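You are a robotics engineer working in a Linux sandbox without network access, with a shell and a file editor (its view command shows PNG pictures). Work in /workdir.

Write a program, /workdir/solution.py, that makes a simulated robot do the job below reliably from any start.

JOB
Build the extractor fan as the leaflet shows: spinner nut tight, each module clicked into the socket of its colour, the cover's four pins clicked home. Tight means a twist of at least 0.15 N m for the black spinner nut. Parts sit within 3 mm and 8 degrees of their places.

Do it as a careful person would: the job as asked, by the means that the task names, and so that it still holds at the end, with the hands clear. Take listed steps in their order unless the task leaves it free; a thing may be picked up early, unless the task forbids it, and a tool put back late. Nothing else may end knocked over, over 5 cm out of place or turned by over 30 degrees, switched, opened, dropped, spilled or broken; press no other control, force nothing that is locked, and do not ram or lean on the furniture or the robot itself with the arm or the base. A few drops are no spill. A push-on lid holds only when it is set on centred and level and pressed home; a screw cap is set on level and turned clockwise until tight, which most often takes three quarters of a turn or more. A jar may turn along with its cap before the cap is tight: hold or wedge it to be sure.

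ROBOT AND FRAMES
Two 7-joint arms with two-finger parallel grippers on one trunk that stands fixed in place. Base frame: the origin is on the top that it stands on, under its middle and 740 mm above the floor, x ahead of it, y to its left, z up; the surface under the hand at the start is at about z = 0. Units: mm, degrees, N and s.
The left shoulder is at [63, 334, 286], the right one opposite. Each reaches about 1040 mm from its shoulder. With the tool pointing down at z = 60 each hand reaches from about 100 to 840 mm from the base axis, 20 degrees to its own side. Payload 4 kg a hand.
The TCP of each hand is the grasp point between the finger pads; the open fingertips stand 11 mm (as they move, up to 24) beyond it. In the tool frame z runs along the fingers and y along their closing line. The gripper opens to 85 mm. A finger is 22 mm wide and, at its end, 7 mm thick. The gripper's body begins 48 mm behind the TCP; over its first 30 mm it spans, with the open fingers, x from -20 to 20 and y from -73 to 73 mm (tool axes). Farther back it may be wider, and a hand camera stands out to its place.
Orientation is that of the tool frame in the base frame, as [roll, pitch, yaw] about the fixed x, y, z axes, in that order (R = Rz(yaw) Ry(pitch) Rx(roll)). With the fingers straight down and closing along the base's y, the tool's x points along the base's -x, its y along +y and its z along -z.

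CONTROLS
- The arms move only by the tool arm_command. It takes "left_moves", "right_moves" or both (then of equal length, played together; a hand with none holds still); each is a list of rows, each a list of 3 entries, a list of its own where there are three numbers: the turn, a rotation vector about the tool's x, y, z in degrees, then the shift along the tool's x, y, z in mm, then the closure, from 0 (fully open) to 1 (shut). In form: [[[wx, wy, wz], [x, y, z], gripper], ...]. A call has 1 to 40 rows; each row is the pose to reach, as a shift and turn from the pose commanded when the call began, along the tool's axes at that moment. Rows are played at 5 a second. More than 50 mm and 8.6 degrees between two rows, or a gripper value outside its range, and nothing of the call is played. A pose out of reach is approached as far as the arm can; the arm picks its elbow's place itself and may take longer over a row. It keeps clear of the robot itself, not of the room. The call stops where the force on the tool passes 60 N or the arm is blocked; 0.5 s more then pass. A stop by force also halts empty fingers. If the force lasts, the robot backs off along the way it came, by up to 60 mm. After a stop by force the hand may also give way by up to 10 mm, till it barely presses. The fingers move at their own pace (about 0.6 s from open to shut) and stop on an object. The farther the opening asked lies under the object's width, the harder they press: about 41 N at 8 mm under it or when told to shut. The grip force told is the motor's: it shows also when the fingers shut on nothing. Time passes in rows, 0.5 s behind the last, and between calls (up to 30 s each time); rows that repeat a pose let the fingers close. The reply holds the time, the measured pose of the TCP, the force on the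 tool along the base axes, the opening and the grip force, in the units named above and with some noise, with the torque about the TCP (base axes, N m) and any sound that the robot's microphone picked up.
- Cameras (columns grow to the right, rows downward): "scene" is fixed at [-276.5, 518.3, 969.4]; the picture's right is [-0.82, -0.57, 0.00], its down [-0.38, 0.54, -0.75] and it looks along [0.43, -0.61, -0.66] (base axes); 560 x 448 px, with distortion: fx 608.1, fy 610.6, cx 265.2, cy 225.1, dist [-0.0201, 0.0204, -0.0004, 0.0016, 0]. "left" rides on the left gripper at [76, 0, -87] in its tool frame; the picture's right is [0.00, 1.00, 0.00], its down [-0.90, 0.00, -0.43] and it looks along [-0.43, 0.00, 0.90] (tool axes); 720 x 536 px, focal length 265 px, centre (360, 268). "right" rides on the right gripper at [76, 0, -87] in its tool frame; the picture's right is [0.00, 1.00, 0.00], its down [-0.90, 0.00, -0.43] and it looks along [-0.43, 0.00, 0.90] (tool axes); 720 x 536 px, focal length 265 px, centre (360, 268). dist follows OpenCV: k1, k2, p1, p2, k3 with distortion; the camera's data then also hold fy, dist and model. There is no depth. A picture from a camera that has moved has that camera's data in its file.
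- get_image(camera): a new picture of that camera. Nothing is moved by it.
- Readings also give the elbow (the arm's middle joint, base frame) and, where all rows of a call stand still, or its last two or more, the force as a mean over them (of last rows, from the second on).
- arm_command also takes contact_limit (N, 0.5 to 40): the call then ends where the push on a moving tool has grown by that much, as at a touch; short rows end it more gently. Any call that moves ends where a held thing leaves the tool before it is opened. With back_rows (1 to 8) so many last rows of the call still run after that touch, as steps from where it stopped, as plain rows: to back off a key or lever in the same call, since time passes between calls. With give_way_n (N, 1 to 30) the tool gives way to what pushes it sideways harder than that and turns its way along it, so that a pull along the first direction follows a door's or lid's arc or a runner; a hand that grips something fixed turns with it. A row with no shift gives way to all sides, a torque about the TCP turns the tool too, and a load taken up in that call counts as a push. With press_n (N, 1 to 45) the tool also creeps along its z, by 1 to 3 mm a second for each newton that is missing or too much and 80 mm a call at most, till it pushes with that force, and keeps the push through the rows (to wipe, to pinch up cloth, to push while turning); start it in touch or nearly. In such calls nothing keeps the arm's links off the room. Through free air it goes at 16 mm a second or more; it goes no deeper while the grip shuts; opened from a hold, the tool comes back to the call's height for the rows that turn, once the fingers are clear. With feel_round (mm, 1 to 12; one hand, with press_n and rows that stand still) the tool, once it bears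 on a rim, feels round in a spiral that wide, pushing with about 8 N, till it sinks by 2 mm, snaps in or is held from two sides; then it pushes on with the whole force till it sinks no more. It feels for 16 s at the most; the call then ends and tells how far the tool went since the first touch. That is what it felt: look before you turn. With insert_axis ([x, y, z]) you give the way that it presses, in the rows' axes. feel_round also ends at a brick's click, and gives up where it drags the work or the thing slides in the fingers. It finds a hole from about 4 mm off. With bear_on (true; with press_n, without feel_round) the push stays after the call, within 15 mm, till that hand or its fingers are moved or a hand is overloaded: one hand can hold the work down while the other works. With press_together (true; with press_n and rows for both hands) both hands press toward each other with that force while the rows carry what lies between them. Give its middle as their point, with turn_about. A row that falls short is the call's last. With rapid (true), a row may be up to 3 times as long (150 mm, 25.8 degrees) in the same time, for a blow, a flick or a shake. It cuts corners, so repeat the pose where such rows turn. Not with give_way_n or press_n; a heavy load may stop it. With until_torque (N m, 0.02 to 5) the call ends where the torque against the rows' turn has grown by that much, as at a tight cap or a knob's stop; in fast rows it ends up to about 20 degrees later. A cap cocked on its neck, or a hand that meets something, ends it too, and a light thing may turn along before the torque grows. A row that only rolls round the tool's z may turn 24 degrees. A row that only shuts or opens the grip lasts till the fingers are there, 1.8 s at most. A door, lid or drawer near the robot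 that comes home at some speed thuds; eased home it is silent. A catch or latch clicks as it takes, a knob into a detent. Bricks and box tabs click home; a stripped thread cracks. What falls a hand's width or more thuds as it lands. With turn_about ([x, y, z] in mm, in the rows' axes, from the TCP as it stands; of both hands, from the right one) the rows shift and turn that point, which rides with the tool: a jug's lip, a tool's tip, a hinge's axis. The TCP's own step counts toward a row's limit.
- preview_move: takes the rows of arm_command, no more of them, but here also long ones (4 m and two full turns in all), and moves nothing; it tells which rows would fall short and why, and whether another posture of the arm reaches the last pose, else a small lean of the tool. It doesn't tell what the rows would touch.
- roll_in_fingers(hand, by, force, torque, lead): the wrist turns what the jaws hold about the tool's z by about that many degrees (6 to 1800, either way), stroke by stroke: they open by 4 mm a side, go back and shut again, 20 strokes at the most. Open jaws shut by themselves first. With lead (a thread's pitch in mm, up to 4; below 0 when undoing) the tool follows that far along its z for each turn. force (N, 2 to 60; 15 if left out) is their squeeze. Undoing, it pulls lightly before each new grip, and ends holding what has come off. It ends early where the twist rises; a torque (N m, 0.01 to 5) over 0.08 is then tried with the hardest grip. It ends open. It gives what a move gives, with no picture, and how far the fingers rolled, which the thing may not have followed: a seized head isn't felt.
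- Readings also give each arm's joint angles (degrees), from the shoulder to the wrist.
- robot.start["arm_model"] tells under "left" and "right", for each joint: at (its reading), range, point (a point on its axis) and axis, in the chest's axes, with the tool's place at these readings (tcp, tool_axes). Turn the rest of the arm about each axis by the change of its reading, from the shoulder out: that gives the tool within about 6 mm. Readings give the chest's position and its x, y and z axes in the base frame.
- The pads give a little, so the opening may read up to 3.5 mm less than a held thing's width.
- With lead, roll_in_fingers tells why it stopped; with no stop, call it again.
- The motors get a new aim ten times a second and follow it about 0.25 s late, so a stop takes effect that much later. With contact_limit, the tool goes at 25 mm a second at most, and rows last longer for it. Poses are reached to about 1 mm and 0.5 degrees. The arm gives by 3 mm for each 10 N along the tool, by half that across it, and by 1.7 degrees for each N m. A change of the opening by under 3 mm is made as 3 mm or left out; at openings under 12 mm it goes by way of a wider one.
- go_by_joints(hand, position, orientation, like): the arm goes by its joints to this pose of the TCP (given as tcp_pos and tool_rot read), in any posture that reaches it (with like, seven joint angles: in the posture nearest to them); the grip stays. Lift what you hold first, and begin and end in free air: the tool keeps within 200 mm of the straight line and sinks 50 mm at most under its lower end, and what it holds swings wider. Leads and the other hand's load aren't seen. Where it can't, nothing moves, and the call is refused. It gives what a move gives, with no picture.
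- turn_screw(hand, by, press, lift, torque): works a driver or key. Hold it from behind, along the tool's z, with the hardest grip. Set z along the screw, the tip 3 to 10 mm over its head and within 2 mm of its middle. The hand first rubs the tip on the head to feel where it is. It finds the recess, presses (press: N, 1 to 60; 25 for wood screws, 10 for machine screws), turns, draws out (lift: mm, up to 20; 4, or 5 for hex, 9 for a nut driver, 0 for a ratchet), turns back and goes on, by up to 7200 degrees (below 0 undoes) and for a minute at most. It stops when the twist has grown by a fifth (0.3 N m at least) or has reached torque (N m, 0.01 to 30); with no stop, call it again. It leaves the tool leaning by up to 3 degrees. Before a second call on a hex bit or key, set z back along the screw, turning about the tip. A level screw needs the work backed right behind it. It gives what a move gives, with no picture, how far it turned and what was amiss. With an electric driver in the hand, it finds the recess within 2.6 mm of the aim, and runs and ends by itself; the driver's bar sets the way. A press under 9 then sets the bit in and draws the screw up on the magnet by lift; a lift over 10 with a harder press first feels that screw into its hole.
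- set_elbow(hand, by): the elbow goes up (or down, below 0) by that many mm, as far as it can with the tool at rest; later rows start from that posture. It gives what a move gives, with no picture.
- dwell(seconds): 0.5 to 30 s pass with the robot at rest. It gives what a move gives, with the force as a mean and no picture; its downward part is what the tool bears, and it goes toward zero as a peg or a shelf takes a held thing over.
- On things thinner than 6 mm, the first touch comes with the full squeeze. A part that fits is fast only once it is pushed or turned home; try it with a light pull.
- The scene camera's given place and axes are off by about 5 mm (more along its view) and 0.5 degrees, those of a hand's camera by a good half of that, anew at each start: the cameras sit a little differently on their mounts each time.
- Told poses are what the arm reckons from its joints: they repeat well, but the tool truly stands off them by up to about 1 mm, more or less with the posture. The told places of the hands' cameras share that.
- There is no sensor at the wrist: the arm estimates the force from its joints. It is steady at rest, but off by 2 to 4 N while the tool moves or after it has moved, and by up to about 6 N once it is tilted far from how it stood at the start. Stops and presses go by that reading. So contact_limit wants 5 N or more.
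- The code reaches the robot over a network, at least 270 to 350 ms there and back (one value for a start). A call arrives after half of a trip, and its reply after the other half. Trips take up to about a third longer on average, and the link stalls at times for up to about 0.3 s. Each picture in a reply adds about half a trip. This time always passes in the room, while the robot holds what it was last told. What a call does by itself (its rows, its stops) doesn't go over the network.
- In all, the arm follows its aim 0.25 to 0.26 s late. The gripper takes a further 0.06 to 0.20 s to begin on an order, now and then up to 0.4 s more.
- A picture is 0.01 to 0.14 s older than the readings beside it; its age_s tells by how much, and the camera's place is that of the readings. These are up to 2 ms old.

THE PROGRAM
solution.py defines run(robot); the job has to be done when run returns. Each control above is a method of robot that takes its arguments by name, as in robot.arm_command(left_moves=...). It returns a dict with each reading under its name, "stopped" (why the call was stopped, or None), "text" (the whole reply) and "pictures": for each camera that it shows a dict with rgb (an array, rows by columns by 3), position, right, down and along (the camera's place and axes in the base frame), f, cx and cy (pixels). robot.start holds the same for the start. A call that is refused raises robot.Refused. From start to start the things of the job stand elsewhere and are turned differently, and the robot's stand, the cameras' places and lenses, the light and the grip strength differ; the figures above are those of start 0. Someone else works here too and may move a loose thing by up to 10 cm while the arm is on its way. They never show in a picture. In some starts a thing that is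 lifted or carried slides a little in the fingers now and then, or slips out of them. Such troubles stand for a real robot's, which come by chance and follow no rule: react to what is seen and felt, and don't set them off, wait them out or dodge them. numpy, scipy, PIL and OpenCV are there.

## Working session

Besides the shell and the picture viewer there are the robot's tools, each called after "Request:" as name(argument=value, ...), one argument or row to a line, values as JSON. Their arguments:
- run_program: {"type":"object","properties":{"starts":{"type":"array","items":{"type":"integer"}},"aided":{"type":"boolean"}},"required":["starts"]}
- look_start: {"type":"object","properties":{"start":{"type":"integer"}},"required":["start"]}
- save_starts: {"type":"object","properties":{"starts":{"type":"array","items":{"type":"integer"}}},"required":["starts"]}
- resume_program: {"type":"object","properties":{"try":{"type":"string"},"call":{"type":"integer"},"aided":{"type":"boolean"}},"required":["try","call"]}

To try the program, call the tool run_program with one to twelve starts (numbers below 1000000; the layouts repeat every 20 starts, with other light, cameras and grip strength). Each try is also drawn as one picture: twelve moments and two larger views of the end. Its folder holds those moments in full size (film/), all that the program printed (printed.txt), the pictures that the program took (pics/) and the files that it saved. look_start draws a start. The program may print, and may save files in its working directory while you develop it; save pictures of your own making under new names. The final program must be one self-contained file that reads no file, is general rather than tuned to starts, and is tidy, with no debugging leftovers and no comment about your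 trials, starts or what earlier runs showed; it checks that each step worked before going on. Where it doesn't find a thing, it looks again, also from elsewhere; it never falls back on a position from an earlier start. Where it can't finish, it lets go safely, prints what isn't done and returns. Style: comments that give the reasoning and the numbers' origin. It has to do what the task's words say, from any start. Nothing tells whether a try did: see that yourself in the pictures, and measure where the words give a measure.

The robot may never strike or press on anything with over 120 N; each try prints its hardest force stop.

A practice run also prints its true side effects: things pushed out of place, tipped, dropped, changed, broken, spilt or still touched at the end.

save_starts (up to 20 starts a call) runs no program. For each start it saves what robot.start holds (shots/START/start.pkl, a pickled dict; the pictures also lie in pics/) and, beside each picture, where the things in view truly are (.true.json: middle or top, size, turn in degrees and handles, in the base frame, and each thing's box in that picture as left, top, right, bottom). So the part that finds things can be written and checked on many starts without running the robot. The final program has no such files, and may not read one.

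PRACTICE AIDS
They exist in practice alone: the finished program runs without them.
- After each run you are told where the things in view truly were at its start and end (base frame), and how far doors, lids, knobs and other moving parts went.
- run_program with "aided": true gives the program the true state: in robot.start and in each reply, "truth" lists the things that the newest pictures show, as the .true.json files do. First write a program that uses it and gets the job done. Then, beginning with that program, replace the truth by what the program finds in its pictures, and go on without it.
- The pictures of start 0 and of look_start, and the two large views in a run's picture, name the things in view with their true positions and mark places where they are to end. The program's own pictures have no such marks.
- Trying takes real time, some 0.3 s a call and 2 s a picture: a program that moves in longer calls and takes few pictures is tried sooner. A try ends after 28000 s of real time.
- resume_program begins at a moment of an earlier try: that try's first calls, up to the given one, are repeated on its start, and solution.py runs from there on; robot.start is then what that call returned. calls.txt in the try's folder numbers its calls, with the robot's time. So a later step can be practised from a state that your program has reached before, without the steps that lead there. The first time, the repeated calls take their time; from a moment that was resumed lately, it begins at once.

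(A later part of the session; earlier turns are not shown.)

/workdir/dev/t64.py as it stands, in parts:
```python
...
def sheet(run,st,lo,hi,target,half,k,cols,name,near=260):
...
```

Request:
run_program(
  starts=[805,806,807,808,809,810,811,812,813,814,817,818],
)

```text
start 805: the program ran to its end; ended at 867 s after 367 calls; force stops 0; side effects: none; picture: runs/063_start805/film.png
truly, at the start (base frame, mm): fan motor middle [415.0, -10.0, 42.0], turned -90.0 degrees; fan impeller middle [227.0, 60.0, 21.0], turned -90.0 degrees; louvred fan cover middle [331.0, -420.0, 38.0], turned -90.0 degrees; black spinner nut middle [415.0, -90.0, 17.0], turned -90.0 degrees; blue timer module middle [195.0, -28.0, 22.0], turned -90.0 degrees; green humidity module middle [195.0, -84.0, 22.0], turned -90.0 degrees; orange terminal module middle [245.0, -28.0, 22.0], turned -90.0 degrees; red fuse module middle [245.0, -84.0, 22.0], turned -90.0 degrees; grey push pin middle [201.0, -355.0, 25.0], turned -90.0 degrees; grey push pin middle [201.0, -400.0, 25.0], turned -90.0 degrees; grey push pin middle [201.0, -445.0, 25.0], turned -90.0 degrees; grey push pin middle [201.0, -490.0, 25.0], turned -90.0 degrees; yellow t-shirt middle [440.0, -661.0, 39.0], its own corners (two of the hem, then the upper outer ends) [[433.0, -742.0, 6.0], [417.0, -666.0, 5.0], [539.0, -647.0, 5.0], [365.0, -720.0, 7.0]], the middle of its top edge [495.0, -570.0, 6.0], 18% lying open; extractor fan leaflet middle [593.0, -246.0, 133.0], turned -88.0 degrees; shallow washing basket middle [450.0, -671.0, 43.0], turned -91.0 degrees; folded green t-shirt middle [456.0, 265.0, 40.0], turned -89.0 degrees
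truly, at the end (base frame, mm): fan impeller middle [266.0, -212.0, 57.0], turned -95.0 degrees; louvred fan cover middle [267.0, -211.0, 79.0], turned -96.0 degrees; black spinner nut middle [266.0, -212.0, 77.0], turned -125.0 degrees; blue timer module middle [330.0, -162.0, 66.0], turned -96.0 degrees; orange terminal module middle [214.0, -150.0, 66.0], turned -96.0 degrees; grey push pin middle [332.0, -218.0, 90.0], turned -35.0 degrees; grey push pin middle [273.0, -146.0, 90.0], turned -35.0 degrees; grey push pin middle [201.0, -205.0, 90.0], turned -9.0 degrees; grey push pin middle [260.0, -277.0, 90.0], turned -52.0 degrees; yellow t-shirt middle [440.0, -661.0, 39.0], its own corners (two of the hem, then the upper outer ends) [[433.0, -742.0, 6.0], [417.0, -666.0, 5.0], [539.0, -647.0, 5.0], [365.0, -720.0, 7.0]], the middle of its top edge [495.0, -570.0, 6.0], 18% lying open; folded green t-shirt middle [456.0, 265.0, 40.0], turned -89.0 degrees; shallow washing basket middle [450.0, -671.0, 43.0], turned -91.0 degrees; folded blue t-shirt middle [454.0, 257.0, 19.0], turned -91.0 degrees; linen board middle [455.0, 258.0, 5.0], turned -90.0 degrees
motor: fitted
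impeller: fitted
nut: fitted
red module: fitted
green module: fitted
orange module: fitted
blue module: the blue module is no longer where it was seen
blue module: fitted
cover: fitted
pin 1: fitted
pin 2: fitted
pin 3: fitted
pin 4: fitted
The fan is built.

start 806: the program ran to its end; ended at 976 s after 406 calls; force stops 1, the hardest at 60 N; side effects: none; picture: runs/063_start806/film.png
truly, at the start (base frame, mm): fan motor middle [415.0, -10.0, 42.0], turned -90.0 degrees; fan impeller middle [227.0, 60.0, 21.0], turned -90.0 degrees; louvred fan cover middle [331.0, -420.0, 38.0], turned -90.0 degrees; black spinner nut middle [415.0, -90.0, 17.0], turned -90.0 degrees; blue timer module middle [195.0, -28.0, 22.0], turned -90.0 degrees; green humidity module middle [195.0, -84.0, 22.0], turned -90.0 degrees; orange terminal module middle [245.0, -28.0, 22.0], turned -90.0 degrees; red fuse module middle [245.0, -84.0, 22.0], turned -90.0 degrees; grey push pin middle [201.0, -355.0, 25.0], turned -90.0 degrees; grey push pin middle [201.0, -400.0, 25.0], turned -90.0 degrees; grey push pin middle [201.0, -445.0, 25.0], turned -90.0 degrees; grey push pin middle [201.0, -490.0, 25.0], turned -90.0 degrees; extractor fan leaflet middle [576.0, -230.0, 133.0], turned -92.0 degrees; yellow t-shirt middle [430.0, -662.0, 39.0], its own corners (two of the hem, then the upper outer ends) [[424.0, -743.0, 6.0], [407.0, -667.0, 5.0], [529.0, -648.0, 5.0], [356.0, -721.0, 7.0]], the middle of its top edge [485.0, -571.0, 6.0], 17% lying open; shallow washing basket middle [440.0, -672.0, 43.0], turned -91.0 degrees; fan housing middle [265.0, -210.0, 49.0], turned -90.0 degrees
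truly, at the end (base frame, mm): fan impeller middle [266.0, -212.0, 57.0], turned -92.0 degrees; louvred fan cover middle [266.0, -211.0, 79.0], turned -93.0 degrees; black spinner nut middle [266.0, -212.0, 77.0], turned -119.0 degrees; green humidity module middle [321.0, -270.0, 66.0], turned -93.0 degrees; orange terminal module middle [211.0, -153.0, 66.0], turned -93.0 degrees; grey push pin middle [332.0, -215.0, 90.0], turned -34.0 degrees; grey push pin middle [269.0, -146.0, 90.0], turned -31.0 degrees; grey push pin middle [200.0, -208.0, 90.0], turned -1.0 degrees; grey push pin middle [263.0, -277.0, 90.0], turned -48.0 degrees; yellow t-shirt middle [430.0, -662.0, 39.0], its own corners (two of the hem, then the upper outer ends) [[424.0, -743.0, 6.0], [407.0, -667.0, 5.0], [529.0, -648.0, 5.0], [356.0, -721.0, 7.0]], the middle of its top edge [485.0, -571.0, 6.0], 17% lying open; folded green t-shirt middle [456.0, 265.0, 40.0], turned -89.0 degrees; shallow washing basket middle [440.0, -672.0, 43.0], turned -91.0 degrees; folded blue t-shirt middle [454.0, 257.0, 19.0], turned -91.0 degrees; linen board middle [455.0, 258.0, 5.0], turned -90.0 degrees
motor: the motor slipped out of the fingers
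motor: fitted
impeller: the impeller is no longer where it was seen
impeller: fitted
nut: fitted
red module: fitted
green module: fitted
orange module: fitted
blue module: fitted
cover: fitted
pin 1: fitted
pin 2: fitted
pin 3: fitted
pin 4: fitted
The fan is built.

start 807: the program ran to its end; ended at 894 s after 373 calls; force stops 0; side effects: none; picture: runs/063_start807/film.png
truly, at the start (base frame, mm): fan motor middle [415.0, -10.0, 42.0], turned -90.0 degrees; fan impeller middle [227.0, 60.0, 21.0], turned -90.0 degrees; louvred fan cover middle [331.0, -420.0, 38.0], turned -90.0 degrees; black spinner nut middle [415.0, -90.0, 17.0], turned -90.0 degrees; blue timer module middle [195.0, -28.0, 22.0], turned -90.0 degrees; green humidity module middle [195.0, -84.0, 22.0], turned -90.0 degrees; orange terminal module middle [245.0, -28.0, 22.0], turned -90.0 degrees; red fuse module middle [245.0, -84.0, 22.0], turned -90.0 degrees; grey push pin middle [201.0, -355.0, 25.0], turned -90.0 degrees; grey push pin middle [201.0, -400.0, 25.0], turned -90.0 degrees; grey push pin middle [201.0, -445.0, 25.0], turned -90.0 degrees; grey push pin middle [201.0, -490.0, 25.0], turned -90.0 degrees; extractor fan leaflet middle [569.0, -196.0, 133.0], turned -90.0 degrees; fan housing middle [265.0, -210.0, 49.0], turned -90.0 degrees; brown work board middle [315.0, -210.0, 25.0], turned -90.0 degrees; yellow t-shirt middle [451.0, -669.0, 39.0], its own corners (two of the hem, then the upper outer ends) [[447.0, -750.0, 6.0], [428.0, -674.0, 5.0], [549.0, -652.0, 5.0], [378.0, -730.0, 7.0]], the middle of its top edge [503.0, -577.0, 6.0], 17% lying open
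truly, at the end (base frame, mm): fan impeller middle [266.0, -211.0, 57.0], turned -90.0 degrees; louvred fan cover middle [266.0, -211.0, 79.0], turned -91.0 degrees; black spinner nut middle [266.0, -211.0, 77.0], turned -117.0 degrees; green humidity module middle [322.0, -269.0, 66.0], turned -91.0 degrees; orange terminal module middle [209.0, -154.0, 66.0], turned -92.0 degrees; grey push pin middle [200.0, -210.0, 90.0], turned -48.0 degrees; grey push pin middle [332.0, -213.0, 90.0], turned -33.0 degrees; grey push pin middle [267.0, -145.0, 90.0], turned 1.0 degrees; grey push pin middle [264.0, -277.0, 90.0], turned -38.0 degrees; yellow t-shirt middle [451.0, -669.0, 39.0], its own corners (two of the hem, then the upper outer ends) [[447.0, -750.0, 6.0], [428.0, -674.0, 5.0], [549.0, -652.0, 5.0], [378.0, -730.0, 7.0]], the middle of its top edge [503.0, -577.0, 6.0], 17% lying open; folded green t-shirt middle [456.0, 265.0, 40.0], turned -89.0 degrees; shallow washing basket middle [461.0, -678.0, 43.0], turned -90.0 degrees; folded blue t-shirt middle [454.0, 257.0, 19.0], turned -91.0 degrees; linen board middle [455.0, 258.0, 5.0], turned -90.0 degrees
motor: fitted
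impeller: fitted
nut: fitted
red module: fitted
green module: fitted
orange module: fitted
blue module: fitted
cover: fitted
pin 1: fitted
pin 2: fitted
pin 3: fitted
pin 4: fitted
The fan is built.

start 808: the program ran to its end; ended at 1987 s after 738 calls; force stops 0; side effects: none; picture: runs/063_start808/film.png
truly, at the start (base frame, mm): fan motor middle [415.0, -10.0, 42.0], turned -90.0 degrees; fan impeller middle [227.0, 60.0, 21.0], turned -90.0 degrees; louvred fan cover middle [331.0, -420.0, 38.0], turned -90.0 degrees; black spinner nut middle [415.0, -90.0, 17.0], turned -90.0 degrees; blue timer module middle [195.0, -28.0, 22.0], turned -90.0 degrees; green humidity module middle [195.0, -84.0, 22.0], turned -90.0 degrees; orange terminal module middle [245.0, -28.0, 22.0], turned -90.0 degrees; red fuse module middle [245.0, -84.0, 22.0], turned -90.0 degrees; grey push pin middle [201.0, -355.0, 25.0], turned -90.0 degrees; grey push pin middle [201.0, -400.0, 25.0], turned -90.0 degrees; grey push pin middle [201.0, -445.0, 25.0], turned -90.0 degrees; grey push pin middle [201.0, -490.0, 25.0], turned -90.0 degrees; extractor fan leaflet middle [577.0, -164.0, 133.0], turned -92.0 degrees; yellow t-shirt middle [445.0, -669.0, 39.0], its own corners (two of the hem, then the upper outer ends) [[440.0, -750.0, 6.0], [422.0, -674.0, 5.0], [543.0, -653.0, 5.0], [372.0, -730.0, 7.0]], the middle of its top edge [498.0, -577.0, 6.0], 17% lying open; shallow washing basket middle [455.0, -678.0, 43.0], turned -90.0 degrees; fan housing middle [265.0, -210.0, 49.0], turned -90.0 degrees
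truly, at the end (base frame, mm): fan motor middle [267.0, -198.0, 46.0], turned -92.0 degrees; fan impeller middle [267.0, -198.0, 57.0], turned -91.0 degrees; louvred fan cover middle [267.0, -197.0, 79.0], turned -91.0 degrees; black spinner nut middle [267.0, -198.0, 77.0], turned -119.0 degrees; blue timer module middle [326.0, -144.0, 66.0], turned -91.0 degrees; green humidity module middle [323.0, -256.0, 66.0], turned -91.0 degrees; orange terminal module middle [210.0, -141.0, 66.0], turned -92.0 degrees; red fuse module middle [207.0, -253.0, 66.0], turned -92.0 degrees; grey push pin middle [332.0, -200.0, 90.0], turned -30.0 degrees; grey push pin middle [268.0, -132.0, 90.0], turned -27.0 degrees; grey push pin middle [200.0, -196.0, 90.0], turned -3.0 degrees; grey push pin middle [270.0, -295.0, 18.0], turned 8.0 degrees; folded green t-shirt middle [456.0, 265.0, 40.0], turned -89.0 degrees; yellow t-shirt middle [445.0, -669.0, 39.0], its own corners (two of the hem, then the upper outer ends) [[440.0, -750.0, 6.0], [422.0, -674.0, 5.0], [543.0, -653.0, 5.0], [372.0, -730.0, 7.0]], the middle of its top edge [498.0, -577.0, 6.0], 17% lying open; folded blue t-shirt middle [454.0, 257.0, 19.0], turned -91.0 degrees; shallow washing basket middle [455.0, -678.0, 43.0], turned -90.0 degrees
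motor: fitted
impeller: fitted
nut: fitted
red module: fitted
green module: fitted
orange module: fitted
blue module: fitted
cover: fitted
pin 1: fitted
pin 2: the pin 2 slipped out of the fingers
pin 2: fitted
pin 3: fitted
pin 4: the pin 4 slipped out of the fingers
pin 4: the fingers closed on 7 mm, not on the pin 4
pin 4: the right hand met something on its way down
pin 4: the right hand met something on its way down
pin 4: the right hand met something on its way down
pin 4: the right hand met something on its way down
pin 4: the right hand did not arrive: it fell short
pin 4: the right hand met something on its way down
pin 4: the right hand met something on its way down
pin 4: the right hand met something on its way down
pin 4: the right hand met something on its way down
pin 4: the right hand met something on its way down
pin 4: the right hand met something on its way down
pin 4: the right hand met something on its way down
pin 4: the right hand met something on its way down
pin 4: the right hand met something on its way down
Not fitted: pin 4.

start 809: the program ran to its end; ended at 893 s after 374 calls; force stops 0; side effects: none; picture: runs/063_start809/film.png
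truly, at the start (base frame, mm): fan motor middle [415.0, -10.0, 42.0], turned -90.0 degrees; fan impeller middle [227.0, 60.0, 21.0], turned -90.0 degrees; louvred fan cover middle [331.0, -420.0, 38.0], turned -90.0 degrees; black spinner nut middle [415.0, -90.0, 17.0], turned -90.0 degrees; blue timer module middle [195.0, -28.0, 22.0], turned -90.0 degrees; green humidity module middle [195.0, -84.0, 22.0], turned -90.0 degrees; orange terminal module middle [245.0, -28.0, 22.0], turned -90.0 degrees; red fuse module middle [245.0, -84.0, 22.0], turned -90.0 degrees; grey push pin middle [201.0, -355.0, 25.0], turned -90.0 degrees; grey push pin middle [201.0, -400.0, 25.0], turned -90.0 degrees; grey push pin middle [201.0, -445.0, 25.0], turned -90.0 degrees; grey push pin middle [201.0, -490.0, 25.0], turned -90.0 degrees; extractor fan leaflet middle [586.0, -180.0, 133.0], turned -89.0 degrees; yellow t-shirt middle [436.0, -657.0, 39.0], its own corners (two of the hem, then the upper outer ends) [[430.0, -737.0, 6.0], [413.0, -661.0, 5.0], [534.0, -641.0, 5.0], [362.0, -717.0, 7.0]], the middle of its top edge [489.0, -565.0, 6.0], 17% lying open; shallow washing basket middle [445.0, -666.0, 43.0], turned -90.0 degrees; fan housing middle [265.0, -210.0, 49.0], turned -90.0 degrees
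truly, at the end (base frame, mm): fan impeller middle [266.0, -212.0, 57.0], turned -89.0 degrees; louvred fan cover middle [267.0, -211.0, 79.0], turned -92.0 degrees; black spinner nut middle [266.0, -211.0, 77.0], turned -117.0 degrees; blue timer module middle [326.0, -157.0, 66.0], turned -92.0 degrees; orange terminal module middle [210.0, -153.0, 66.0], turned -93.0 degrees; grey push pin middle [332.0, -214.0, 90.0], turned -32.0 degrees; grey push pin middle [269.0, -145.0, 90.0], turned -33.0 degrees; grey push pin middle [200.0, -209.0, 90.0], turned -1.0 degrees; grey push pin middle [264.0, -277.0, 90.0], turned -43.0 degrees; yellow t-shirt middle [436.0, -657.0, 39.0], its own corners (two of the hem, then the upper outer ends) [[430.0, -737.0, 6.0], [413.0, -661.0, 5.0], [534.0, -641.0, 5.0], [362.0, -717.0, 7.0]], the middle of its top edge [489.0, -565.0, 6.0], 17% lying open; folded green t-shirt middle [456.0, 265.0, 40.0], turned -89.0 degrees; shallow washing basket middle [445.0, -666.0, 43.0], turned -90.0 degrees; folded blue t-shirt middle [454.0, 257.0, 19.0], turned -91.0 degrees; linen board middle [455.0, 258.0, 5.0], turned -90.0 degrees
motor: fitted
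impeller: fitted
nut: fitted
red module: fitted
green module: the green module is no longer where it was seen
green module: fitted
orange module: fitted
blue module: fitted
cover: fitted
pin 1: fitted
pin 2: fitted
pin 3: fitted
pin 4: fitted
The fan is built.

start 810: the program ran to its end; ended at 907 s after 385 calls; force stops 0; side effects: none; picture: runs/063_start810/film.png
truly, at the start (base frame, mm): fan motor middle [415.0, -10.0, 42.0], turned -90.0 degrees; fan impeller middle [227.0, 60.0, 21.0], turned -90.0 degrees; louvred fan cover middle [331.0, -420.0, 38.0], turned -90.0 degrees; black spinner nut middle [415.0, -90.0, 17.0], turned -90.0 degrees; blue timer module middle [195.0, -28.0, 22.0], turned -90.0 degrees; green humidity module middle [195.0, -84.0, 22.0], turned -90.0 degrees; orange terminal module middle [245.0, -28.0, 22.0], turned -90.0 degrees; red fuse module middle [245.0, -84.0, 22.0], turned -90.0 degrees; grey push pin middle [201.0, -355.0, 25.0], turned -90.0 degrees; grey push pin middle [201.0, -400.0, 25.0], turned -90.0 degrees; grey push pin middle [201.0, -445.0, 25.0], turned -90.0 degrees; grey push pin middle [201.0, -490.0, 25.0], turned -90.0 degrees; fan housing middle [265.0, -210.0, 49.0], turned -90.0 degrees; extractor fan leaflet middle [586.0, -235.0, 133.0], turned -93.0 degrees; brown work board middle [315.0, -210.0, 25.0], turned -90.0 degrees; yellow t-shirt middle [444.0, -668.0, 39.0], its own corners (two of the hem, then the upper outer ends) [[439.0, -749.0, 6.0], [422.0, -673.0, 5.0], [543.0, -653.0, 5.0], [371.0, -728.0, 7.0]], the middle of its top edge [498.0, -576.0, 6.0], 17% lying open
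truly, at the end (base frame, mm): fan motor middle [265.0, -211.0, 46.0], turned -91.0 degrees; fan impeller middle [266.0, -211.0, 57.0], turned -91.0 degrees; louvred fan cover middle [265.0, -210.0, 79.0], turned -91.0 degrees; black spinner nut middle [265.0, -211.0, 77.0], turned -129.0 degrees; green humidity module middle [322.0, -268.0, 66.0], turned -91.0 degrees; orange terminal module middle [208.0, -154.0, 66.0], turned -91.0 degrees; grey push pin middle [331.0, -212.0, 90.0], turned -30.0 degrees; grey push pin middle [266.0, -145.0, 90.0], turned -31.0 degrees; grey push pin middle [199.0, -210.0, 90.0], turned 45.0 degrees; grey push pin middle [264.0, -277.0, 90.0], turned -46.0 degrees; yellow t-shirt middle [444.0, -668.0, 39.0], its own corners (two of the hem, then the upper outer ends) [[439.0, -749.0, 6.0], [422.0, -673.0, 5.0], [543.0, -653.0, 5.0], [371.0, -728.0, 7.0]], the middle of its top edge [498.0, -576.0, 6.0], 17% lying open; folded green t-shirt middle [456.0, 265.0, 40.0], turned -89.0 degrees; shallow washing basket middle [454.0, -677.0, 43.0], turned -90.0 degrees; folded blue t-shirt middle [454.0, 257.0, 19.0], turned -91.0 degrees; linen board middle [455.0, 258.0, 5.0], turned -90.0 degrees
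motor: fitted
impeller: fitted
nut: fitted
red module: fitted
green module: fitted
orange module: fitted
blue module: the blue module is no longer where it was seen
blue module: fitted
cover: fitted
pin 1: fitted
pin 2: fitted
pin 3: fitted
pin 4: fitted
The fan is built.

start 811: the program ran to its end; ended at 963 s after 399 calls; force stops 0; side effects: none; picture: runs/063_start811/film.png
truly, at the start (base frame, mm): fan motor middle [415.0, -10.0, 42.0], turned -90.0 degrees; fan impeller middle [227.0, 60.0, 21.0], turned -90.0 degrees; louvred fan cover middle [331.0, -420.0, 38.0], turned -90.0 degrees; black spinner nut middle [415.0, -90.0, 17.0], turned -90.0 degrees; blue timer module middle [195.0, -28.0, 22.0], turned -90.0 degrees; green humidity module middle [195.0, -84.0, 22.0], turned -90.0 degrees; orange terminal module middle [245.0, -28.0, 22.0], turned -90.0 degrees; red fuse module middle [245.0, -84.0, 22.0], turned -90.0 degrees; grey push pin middle [201.0, -355.0, 25.0], turned -90.0 degrees; grey push pin middle [201.0, -400.0, 25.0], turned -90.0 degrees; grey push pin middle [201.0, -445.0, 25.0], turned -90.0 degrees; grey push pin middle [201.0, -490.0, 25.0], turned -90.0 degrees; extractor fan leaflet middle [585.0, -136.0, 133.0], turned -89.0 degrees; yellow t-shirt middle [410.0, -669.0, 39.0], its own corners (two of the hem, then the upper outer ends) [[406.0, -750.0, 6.0], [388.0, -674.0, 5.0], [508.0, -651.0, 5.0], [338.0, -730.0, 7.0]], the middle of its top edge [462.0, -576.0, 6.0], 17% lying open; fan housing middle [265.0, -210.0, 49.0], turned -90.0 degrees; folded green t-shirt middle [456.0, 265.0, 40.0], turned -89.0 degrees
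truly, at the end (base frame, mm): fan impeller middle [266.0, -211.0, 57.0], turned -92.0 degrees; louvred fan cover middle [266.0, -211.0, 79.0], turned -92.0 degrees; black spinner nut middle [266.0, -211.0, 77.0], turned -118.0 degrees; blue timer module middle [326.0, -158.0, 66.0], turned -92.0 degrees; green humidity module middle [322.0, -269.0, 66.0], turned -91.0 degrees; orange terminal module middle [210.0, -153.0, 66.0], turned -92.0 degrees; grey push pin middle [269.0, -145.0, 90.0], turned -31.0 degrees; grey push pin middle [200.0, -209.0, 90.0], turned -56.0 degrees; grey push pin middle [332.0, -214.0, 90.0], turned -18.0 degrees; grey push pin middle [264.0, -277.0, 90.0], turned -48.0 degrees; yellow t-shirt middle [410.0, -669.0, 39.0], its own corners (two of the hem, then the upper outer ends) [[406.0, -750.0, 6.0], [388.0, -674.0, 5.0], [508.0, -651.0, 5.0], [338.0, -730.0, 7.0]], the middle of its top edge [462.0, -576.0, 6.0], 17% lying open; folded green t-shirt middle [456.0, 265.0, 40.0], turned -89.0 degrees; shallow washing basket middle [420.0, -678.0, 43.0], turned -89.0 degrees; folded blue t-shirt middle [454.0, 257.0, 19.0], turned -91.0 degrees; linen board middle [455.0, 258.0, 5.0], turned -90.0 degrees; extractor fan leaflet middle [585.0, -136.0, 133.0], turned -89.0 degrees
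motor: fitted
impeller: fitted
nut: fitted
red module: fitted
green module: fitted
orange module: fitted
blue module: fitted
cover: the cover slipped out of the fingers
cover: fitted
pin 1: fitted
pin 2: fitted
pin 3: fitted
pin 4: fitted
The fan is built.

start 812: the program ran to its end; ended at 871 s after 368 calls; force stops 0; side effects: none; picture: runs/063_start812/film.png
truly, at the start (base frame, mm): fan motor middle [415.0, -10.0, 42.0], turned -90.0 degrees; fan impeller middle [227.0, 60.0, 21.0], turned -90.0 degrees; louvred fan cover middle [331.0, -420.0, 38.0], turned -90.0 degrees; black spinner nut middle [415.0, -90.0, 17.0], turned -90.0 degrees; blue timer module middle [195.0, -28.0, 22.0], turned -90.0 degrees; green humidity module middle [195.0, -84.0, 22.0], turned -90.0 degrees; orange terminal module middle [245.0, -28.0, 22.0], turned -90.0 degrees; red fuse module middle [245.0, -84.0, 22.0], turned -90.0 degrees; grey push pin middle [201.0, -355.0, 25.0], turned -90.0 degrees; grey push pin middle [201.0, -400.0, 25.0], turned -90.0 degrees; grey push pin middle [201.0, -445.0, 25.0], turned -90.0 degrees; grey push pin middle [201.0, -490.0, 25.0], turned -90.0 degrees; extractor fan leaflet middle [592.0, -141.0, 133.0], turned -92.0 degrees; yellow t-shirt middle [458.0, -657.0, 39.0], its own corners (two of the hem, then the upper outer ends) [[452.0, -738.0, 6.0], [435.0, -662.0, 5.0], [556.0, -642.0, 5.0], [384.0, -718.0, 7.0]], the middle of its top edge [511.0, -565.0, 6.0], 17% lying open; shallow washing basket middle [467.0, -666.0, 43.0], turned -90.0 degrees; fan housing middle [265.0, -210.0, 49.0], turned -90.0 degrees
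truly, at the end (base frame, mm): fan impeller middle [266.0, -211.0, 57.0], turned -90.0 degrees; louvred fan cover middle [266.0, -211.0, 79.0], turned -92.0 degrees; black spinner nut middle [266.0, -212.0, 77.0], turned -118.0 degrees; blue timer module middle [326.0, -157.0, 66.0], turned -92.0 degrees; orange terminal module middle [210.0, -153.0, 66.0], turned -93.0 degrees; grey push pin middle [332.0, -213.0, 90.0], turned -29.0 degrees; grey push pin middle [268.0, -145.0, 90.0], turned -29.0 degrees; grey push pin middle [200.0, -209.0, 90.0], turned 1.0 degrees; grey push pin middle [264.0, -277.0, 90.0], turned -46.0 degrees; yellow t-shirt middle [458.0, -657.0, 39.0], its own corners (two of the hem, then the upper outer ends) [[452.0, -738.0, 6.0], [435.0, -662.0, 5.0], [556.0, -642.0, 5.0], [384.0, -718.0, 7.0]], the middle of its top edge [511.0, -565.0, 6.0], 17% lying open; folded green t-shirt middle [456.0, 265.0, 40.0], turned -89.0 degrees; shallow washing basket middle [467.0, -666.0, 43.0], turned -90.0 degrees; folded blue t-shirt middle [454.0, 257.0, 19.0], turned -91.0 degrees; linen board middle [455.0, 258.0, 5.0], turned -90.0 degrees; extractor fan leaflet middle [592.0, -141.0, 133.0], turned -92.0 degrees
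motor: fitted
impeller: fitted
nut: fitted
red module: fitted
green module: fitted
orange module: fitted
blue module: fitted
cover: fitted
pin 1: fitted
pin 2: fitted
pin 3: fitted
pin 4: fitted
The fan is built.

start 813: the program ran to its end; ended at 921 s after 376 calls; force stops 0; side effects: none; picture: runs/063_start813/film.png
truly, at the start (base frame, mm): fan motor middle [415.0, -10.0, 42.0], turned -90.0 degrees; fan impeller middle [227.0, 60.0, 21.0], turned -90.0 degrees; louvred fan cover middle [331.0, -420.0, 38.0], turned -90.0 degrees; black spinner nut middle [415.0, -90.0, 17.0], turned -90.0 degrees; blue timer module middle [195.0, -28.0, 22.0], turned -90.0 degrees; green humidity module middle [195.0, -84.0, 22.0], turned -90.0 degrees; orange terminal module middle [245.0, -28.0, 22.0], turned -90.0 degrees; red fuse module middle [245.0, -84.0, 22.0], turned -90.0 degrees; grey push pin middle [201.0, -355.0, 25.0], turned -90.0 degrees; grey push pin middle [201.0, -400.0, 25.0], turned -90.0 degrees; grey push pin middle [201.0, -445.0, 25.0], turned -90.0 degrees; grey push pin middle [201.0, -490.0, 25.0], turned -90.0 degrees; yellow t-shirt middle [419.0, -660.0, 39.0], its own corners (two of the hem, then the upper outer ends) [[410.0, -741.0, 6.0], [396.0, -664.0, 5.0], [517.0, -648.0, 5.0], [343.0, -718.0, 7.0]], the middle of its top edge [475.0, -570.0, 6.0], 17% lying open; shallow washing basket middle [428.0, -669.0, 43.0], turned -92.0 degrees; extractor fan leaflet middle [594.0, -214.0, 133.0], turned -91.0 degrees; folded green t-shirt middle [456.0, 265.0, 40.0], turned -89.0 degrees
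truly, at the end (base frame, mm): fan impeller middle [267.0, -212.0, 57.0], turned -90.0 degrees; louvred fan cover middle [266.0, -211.0, 79.0], turned -91.0 degrees; black spinner nut middle [267.0, -211.0, 77.0], turned -118.0 degrees; green humidity module middle [323.0, -269.0, 66.0], turned -91.0 degrees; grey push pin middle [332.0, -213.0, 90.0], turned -34.0 degrees; grey push pin middle [268.0, -145.0, 90.0], turned -31.0 degrees; grey push pin middle [200.0, -210.0, 90.0], turned 0.0 degrees; grey push pin middle [265.0, -277.0, 90.0], turned -47.0 degrees; yellow t-shirt middle [419.0, -660.0, 39.0], its own corners (two of the hem, then the upper outer ends) [[410.0, -741.0, 6.0], [396.0, -664.0, 5.0], [517.0, -648.0, 5.0], [343.0, -718.0, 7.0]], the middle of its top edge [475.0, -570.0, 6.0], 17% lying open; folded green t-shirt middle [456.0, 265.0, 40.0], turned -89.0 degrees; shallow washing basket middle [428.0, -669.0, 43.0], turned -92.0 degrees; folded blue t-shirt middle [454.0, 257.0, 19.0], turned -91.0 degrees; linen board middle [455.0, 258.0, 5.0], turned -90.0 degrees
motor: fitted
impeller: fitted
nut: fitted
red module: fitted
green module: fitted
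orange module: fitted
blue module: fitted
cover: fitted
pin 1: fitted
pin 2: fitted
pin 3: fitted
pin 4: fitted
The fan is built.

start 814: the program ran to its end; ended at 893 s after 369 calls; force stops 0; side effects: none; picture: runs/063_start814/film.png
truly, at the start (base frame, mm): fan motor middle [415.0, -10.0, 42.0], turned -90.0 degrees; fan impeller middle [227.0, 60.0, 21.0], turned -90.0 degrees; louvred fan cover middle [331.0, -420.0, 38.0], turned -90.0 degrees; black spinner nut middle [415.0, -90.0, 17.0], turned -90.0 degrees; blue timer module middle [195.0, -28.0, 22.0], turned -90.0 degrees; green humidity module middle [195.0, -84.0, 22.0], turned -90.0 degrees; orange terminal module middle [245.0, -28.0, 22.0], turned -90.0 degrees; red fuse module middle [245.0, -84.0, 22.0], turned -90.0 degrees; grey push pin middle [201.0, -355.0, 25.0], turned -90.0 degrees; grey push pin middle [201.0, -400.0, 25.0], turned -90.0 degrees; grey push pin middle [201.0, -445.0, 25.0], turned -90.0 degrees; grey push pin middle [201.0, -490.0, 25.0], turned -90.0 degrees; extractor fan leaflet middle [592.0, -149.0, 133.0], turned -89.0 degrees; yellow t-shirt middle [394.0, -656.0, 39.0], its own corners (two of the hem, then the upper outer ends) [[389.0, -736.0, 6.0], [371.0, -660.0, 5.0], [493.0, -639.0, 5.0], [321.0, -716.0, 7.0]], the middle of its top edge [447.0, -563.0, 6.0], 17% lying open; shallow washing basket middle [404.0, -664.0, 43.0], turned -90.0 degrees; folded green t-shirt middle [456.0, 265.0, 40.0], turned -89.0 degrees
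truly, at the end (base frame, mm): fan impeller middle [267.0, -211.0, 57.0], turned -89.0 degrees; louvred fan cover middle [266.0, -211.0, 79.0], turned -90.0 degrees; black spinner nut middle [267.0, -211.0, 77.0], turned -121.0 degrees; green humidity module middle [324.0, -267.0, 66.0], turned -90.0 degrees; orange terminal module middle [209.0, -155.0, 66.0], turned -90.0 degrees; grey push pin middle [200.0, -211.0, 90.0], turned -49.0 degrees; grey push pin middle [332.0, -212.0, 90.0], turned -31.0 degrees; grey push pin middle [267.0, -145.0, 90.0], turned -1.0 degrees; grey push pin middle [266.0, -277.0, 90.0], turned -45.0 degrees; yellow t-shirt middle [394.0, -656.0, 39.0], its own corners (two of the hem, then the upper outer ends) [[389.0, -736.0, 6.0], [371.0, -660.0, 5.0], [493.0, -639.0, 5.0], [321.0, -716.0, 7.0]], the middle of its top edge [447.0, -563.0, 6.0], 17% lying open; folded green t-shirt middle [456.0, 265.0, 40.0], turned -89.0 degrees; shallow washing basket middle [404.0, -664.0, 43.0], turned -90.0 degrees; folded blue t-shirt middle [454.0, 257.0, 19.0], turned -91.0 degrees; linen board middle [455.0, 258.0, 5.0], turned -90.0 degrees; extractor fan leaflet middle [592.0, -149.0, 133.0], turned -89.0 degrees
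motor: fitted
impeller: fitted
nut: fitted
red module: fitted
green module: fitted
orange module: fitted
blue module: fitted
cover: fitted
pin 1: fitted
pin 2: fitted
pin 3: fitted
pin 4: fitted
The fan is built.

start 817: the program ran to its end; ended at 890 s after 387 calls; force stops 0; side effects: none; picture: runs/063_start817/film.png
truly, at the start (base frame, mm): fan motor middle [415.0, -10.0, 42.0], turned -90.0 degrees; fan impeller middle [227.0, 60.0, 21.0], turned -90.0 degrees; louvred fan cover middle [331.0, -420.0, 38.0], turned -90.0 degrees; black spinner nut middle [415.0, -90.0, 17.0], turned -90.0 degrees; blue timer module middle [195.0, -28.0, 22.0], turned -90.0 degrees; green humidity module middle [195.0, -84.0, 22.0], turned -90.0 degrees; orange terminal module middle [245.0, -28.0, 22.0], turned -90.0 degrees; red fuse module middle [245.0, -84.0, 22.0], turned -90.0 degrees; grey push pin middle [201.0, -355.0, 25.0], turned -90.0 degrees; grey push pin middle [201.0, -400.0, 25.0], turned -90.0 degrees; grey push pin middle [201.0, -445.0, 25.0], turned -90.0 degrees; grey push pin middle [201.0, -490.0, 25.0], turned -90.0 degrees; yellow t-shirt middle [412.0, -657.0, 39.0], its own corners (two of the hem, then the upper outer ends) [[405.0, -737.0, 6.0], [390.0, -661.0, 5.0], [511.0, -643.0, 5.0], [337.0, -715.0, 7.0]], the middle of its top edge [468.0, -566.0, 6.0], 17% lying open; extractor fan leaflet middle [593.0, -203.0, 133.0], turned -91.0 degrees; shallow washing basket middle [422.0, -666.0, 43.0], turned -92.0 degrees; fan housing middle [265.0, -210.0, 49.0], turned -90.0 degrees
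truly, at the end (base frame, mm): fan impeller middle [267.0, -211.0, 57.0], turned -94.0 degrees; louvred fan cover middle [266.0, -211.0, 79.0], turned -94.0 degrees; black spinner nut middle [266.0, -211.0, 77.0], turned -125.0 degrees; green humidity module middle [320.0, -272.0, 66.0], turned -94.0 degrees; grey push pin middle [271.0, -146.0, 90.0], turned -33.0 degrees; grey push pin middle [332.0, -216.0, 90.0], turned -36.0 degrees; grey push pin middle [200.0, -207.0, 90.0], turned -4.0 degrees; grey push pin middle [261.0, -277.0, 90.0], turned -41.0 degrees; yellow t-shirt middle [412.0, -657.0, 39.0], its own corners (two of the hem, then the upper outer ends) [[405.0, -737.0, 6.0], [390.0, -661.0, 5.0], [511.0, -643.0, 5.0], [337.0, -715.0, 7.0]], the middle of its top edge [468.0, -566.0, 6.0], 17% lying open; folded green t-shirt middle [456.0, 265.0, 40.0], turned -89.0 degrees; shallow washing basket middle [422.0, -666.0, 43.0], turned -92.0 degrees; folded blue t-shirt middle [454.0, 257.0, 19.0], turned -91.0 degrees; linen board middle [455.0, 258.0, 5.0], turned -90.0 degrees
motor: fitted
impeller: fitted
nut: fitted
red module: fitted
green module: fitted
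orange module: fitted
blue module: fitted
cover: fitted
pin 1: fitted
pin 2: fitted
pin 3: fitted
pin 4: fitted
The fan is built.

start 818: the program ran to its end; ended at 893 s after 365 calls; force stops 0; side effects: none; picture: runs/063_start818/film.png
truly, at the start (base frame, mm): fan motor middle [415.0, -10.0, 42.0], turned -90.0 degrees; fan impeller middle [227.0, 60.0, 21.0], turned -90.0 degrees; louvred fan cover middle [331.0, -420.0, 38.0], turned -90.0 degrees; black spinner nut middle [415.0, -90.0, 17.0], turned -90.0 degrees; blue timer module middle [195.0, -28.0, 22.0], turned -90.0 degrees; green humidity module middle [195.0, -84.0, 22.0], turned -90.0 degrees; orange terminal module middle [245.0, -28.0, 22.0], turned -90.0 degrees; red fuse module middle [245.0, -84.0, 22.0], turned -90.0 degrees; grey push pin middle [201.0, -355.0, 25.0], turned -90.0 degrees; grey push pin middle [201.0, -400.0, 25.0], turned -90.0 degrees; grey push pin middle [201.0, -445.0, 25.0], turned -90.0 degrees; grey push pin middle [201.0, -490.0, 25.0], turned -90.0 degrees; extractor fan leaflet middle [598.0, -167.0, 133.0], turned -88.0 degrees; yellow t-shirt middle [406.0, -655.0, 39.0], its own corners (two of the hem, then the upper outer ends) [[403.0, -736.0, 6.0], [383.0, -661.0, 5.0], [503.0, -636.0, 5.0], [334.0, -718.0, 7.0]], the middle of its top edge [456.0, -562.0, 6.0], 17% lying open; shallow washing basket middle [416.0, -664.0, 43.0], turned -89.0 degrees; fan housing middle [265.0, -210.0, 49.0], turned -90.0 degrees
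truly, at the end (base frame, mm): fan impeller middle [266.0, -211.0, 57.0], turned -91.0 degrees; louvred fan cover middle [267.0, -211.0, 79.0], turned -92.0 degrees; orange terminal module middle [210.0, -153.0, 66.0], turned -91.0 degrees; grey push pin middle [332.0, -213.0, 90.0], turned -30.0 degrees; grey push pin middle [268.0, -145.0, 90.0], turned -31.0 degrees; grey push pin middle [200.0, -209.0, 90.0], turned -4.0 degrees; grey push pin middle [265.0, -277.0, 90.0], turned -44.0 degrees; yellow t-shirt middle [406.0, -655.0, 39.0], its own corners (two of the hem, then the upper outer ends) [[403.0, -736.0, 6.0], [383.0, -661.0, 5.0], [503.0, -636.0, 5.0], [334.0, -718.0, 7.0]], the middle of its top edge [456.0, -562.0, 6.0], 17% lying open; folded green t-shirt middle [456.0, 265.0, 40.0], turned -89.0 degrees; shallow washing basket middle [416.0, -664.0, 43.0], turned -89.0 degrees; folded blue t-shirt middle [454.0, 257.0, 19.0], turned -91.0 degrees; linen board middle [455.0, 258.0, 5.0], turned -90.0 degrees
motor: fitted
impeller: fitted
nut: fitted
red module: fitted
green module: fitted
orange module: fitted
blue module: fitted
cover: fitted
pin 1: fitted
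pin 2: fitted
pin 3: fitted
pin 4: fitted
The fan is built.
```

```bash
cd /workdir; ls runs/063_start806 | head; head -5 runs/063_start806/calls.txt; grep -n -i "stop\|force" runs/063_start806/calls.txt | head; awk '$1>=28 && $1<=62' runs/063_start806/calls.txt | cut -c1-160
```

```text
calls.txt
film
film.png
pics
printed.txt
solution.py
1 1.1 s arm_command
2 2.3 s set_elbow
3 7.2 s arm_command
4 8.3 s arm_command
5 12.8 s arm_command
28 56.9 s arm_command
29 57.3 s get_image
30 59.5 s arm_command
31 63.8 s arm_command
32 64.3 s get_image
33 68.7 s arm_command
34 69.0 s get_image
35 72.6 s arm_command
36 73.0 s get_image
37 77.6 s arm_command
38 78.0 s get_image
39 80.0 s arm_command
40 82.1 s set_elbow
41 85.0 s arm_command
42 87.0 s arm_command
43 87.4 s get_image
44 89.1 s arm_command
45 91.8 s arm_command
46 93.3 s arm_command
47 95.2 s arm_command
48 97.0 s arm_command
49 99.5 s arm_command
50 99.9 s get_image
51 104.7 s arm_command
52 106.0 s arm_command
53 107.8 s set_elbow
54 112.1 s arm_command
55 112.5 s get_image
56 116.5 s arm_command
57 116.9 s get_image
58 122.0 s arm_command
59 124.1 s arm_command
60 124.4 s get_image
61 129.5 s arm_command
62 129.9 s get_image
```

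View /workdir/runs/063_start808/film.png

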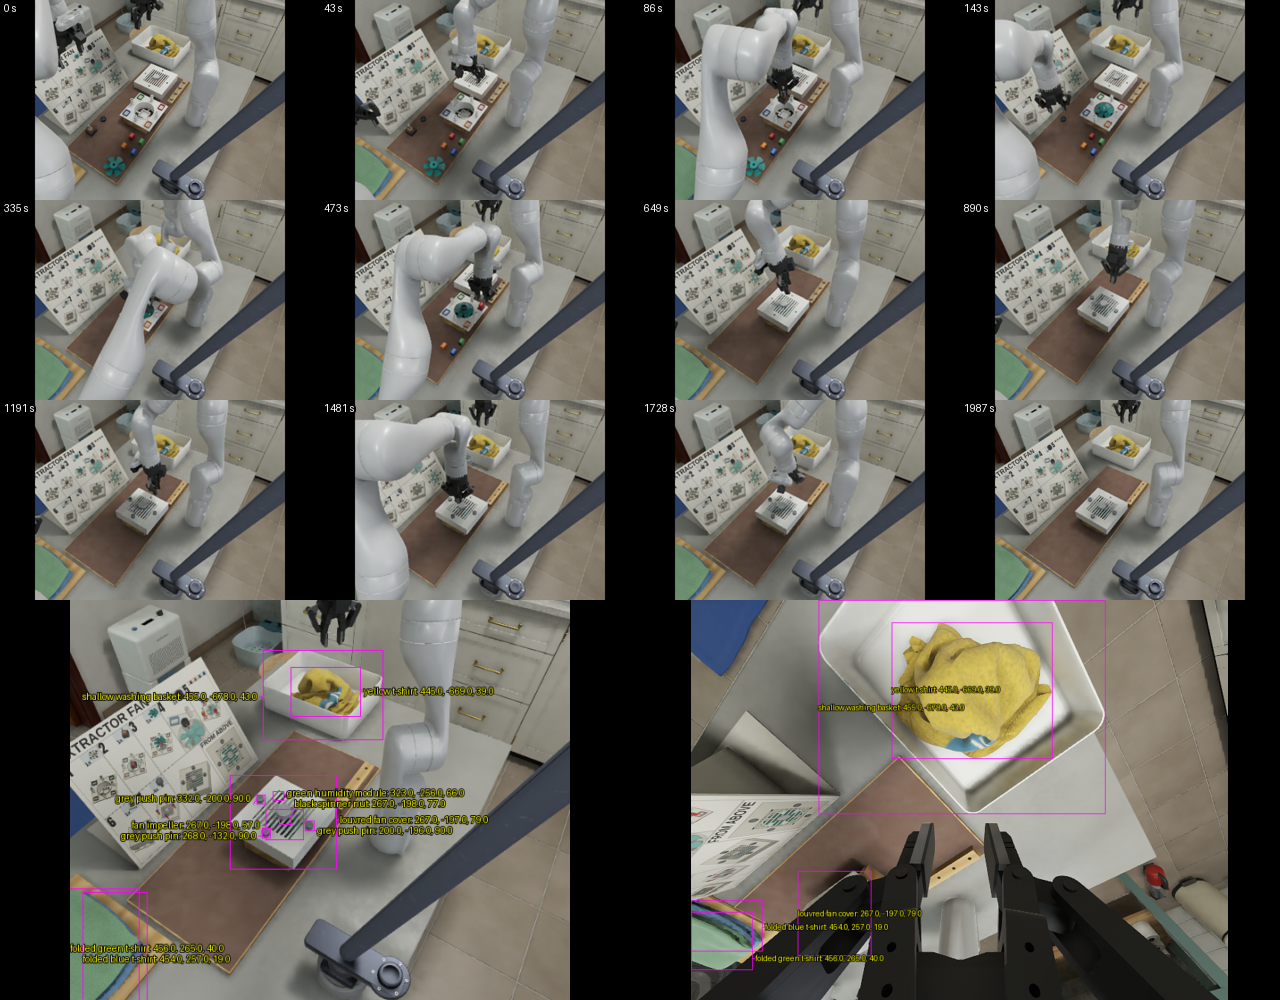

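```bash
cd /workdir/dev; grep -c . ../runs/063_start808/calls.txt; cat > t72.py <<'E'
from t64 import *
sheet(63,808,385,480,(270,-300,18),60,260,6,'o.png',300)
E
python t72.py; awk '$1>=370 && $1<=470{printf "%s:%s:%s ",$1,$2,substr($4,1,3)}' ../runs/063_start808/calls.txt
```

```text
738
370:890.0:get 371:895.0:arm 372:897.0:arm 373:897.2:get 374:898.6:arm 375:899.7:set 376:903.6:arm 377:903.9:get 378:931.8:arm 379:932.9:set 380:938.3:arm 381:939.3:arm 382:939.6:get 383:944.8:arm 384:947.4:arm 385:951.4:arm 386:951.7:get 387:953.8:arm 388:956.4:arm 389:958.1:arm 390:960.0:arm 391:962.2:arm 392:967.1:arm 393:967.4:get 394:968.8:arm 395:971.4:set 396:974.0:arm 397:974.3:get 398:978.3:arm 399:978.6:get 400:983.5:arm 401:985.5:arm 402:985.8:get 403:987.2:arm 404:988.3:set 405:992.1:arm 406:992.5:get 407:1021.3:arm 408:1022.2:arm 409:1022.6:get 410:1024.2:arm 411:1025.2:set 412:1030.2:arm 413:1032.5:arm 414:1035.5:arm 415:1037.7:arm 416:1042.0:arm 417:1042.3:get 418:1043.7:arm 419:1045.2:set 420:1048.6:arm 421:1048.9:get 422:1050.2:arm 423:1052.3:set 424:1054.7:arm 425:1057.3:go_ 426:1059.5:go_ 427:1062.2:go_ 428:1064.3:go_ 429:1066.5:go_ 430:1068.0:go_ 431:1069.9:go_ 432:1073.9:arm 433:1074.2:get 434:1079.2:arm 435:1081.2:arm 436:1081.5:get 437:1082.9:arm 438:1084.0:set 439:1087.9:arm 440:1088.2:get 441:1118.4:arm 442:1119.4:arm 443:1119.7:get 444:1125.0:arm 445:1127.4:arm 446:1130.7:arm 447:1132.8:arm 448:1137.4:arm 449:1137.7:get 450:1139.1:arm 451:1141.7:set 452:1144.3:arm 453:1144.6:get 454:1146.0:arm 455:1147.1:set 456:1150.9:arm 457:1151.2:get 458:1156.2:arm 459:1158.2:arm 460:1158.4:get 461:1159.8:arm 462:1160.9:set 463:1164.9:arm 464:1165.2:get 465:1190.7:arm 466:1191.6:arm 467:1191.9:get 468:1193.5:arm 469:1194.6:set 470:1199.2:arm 
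```

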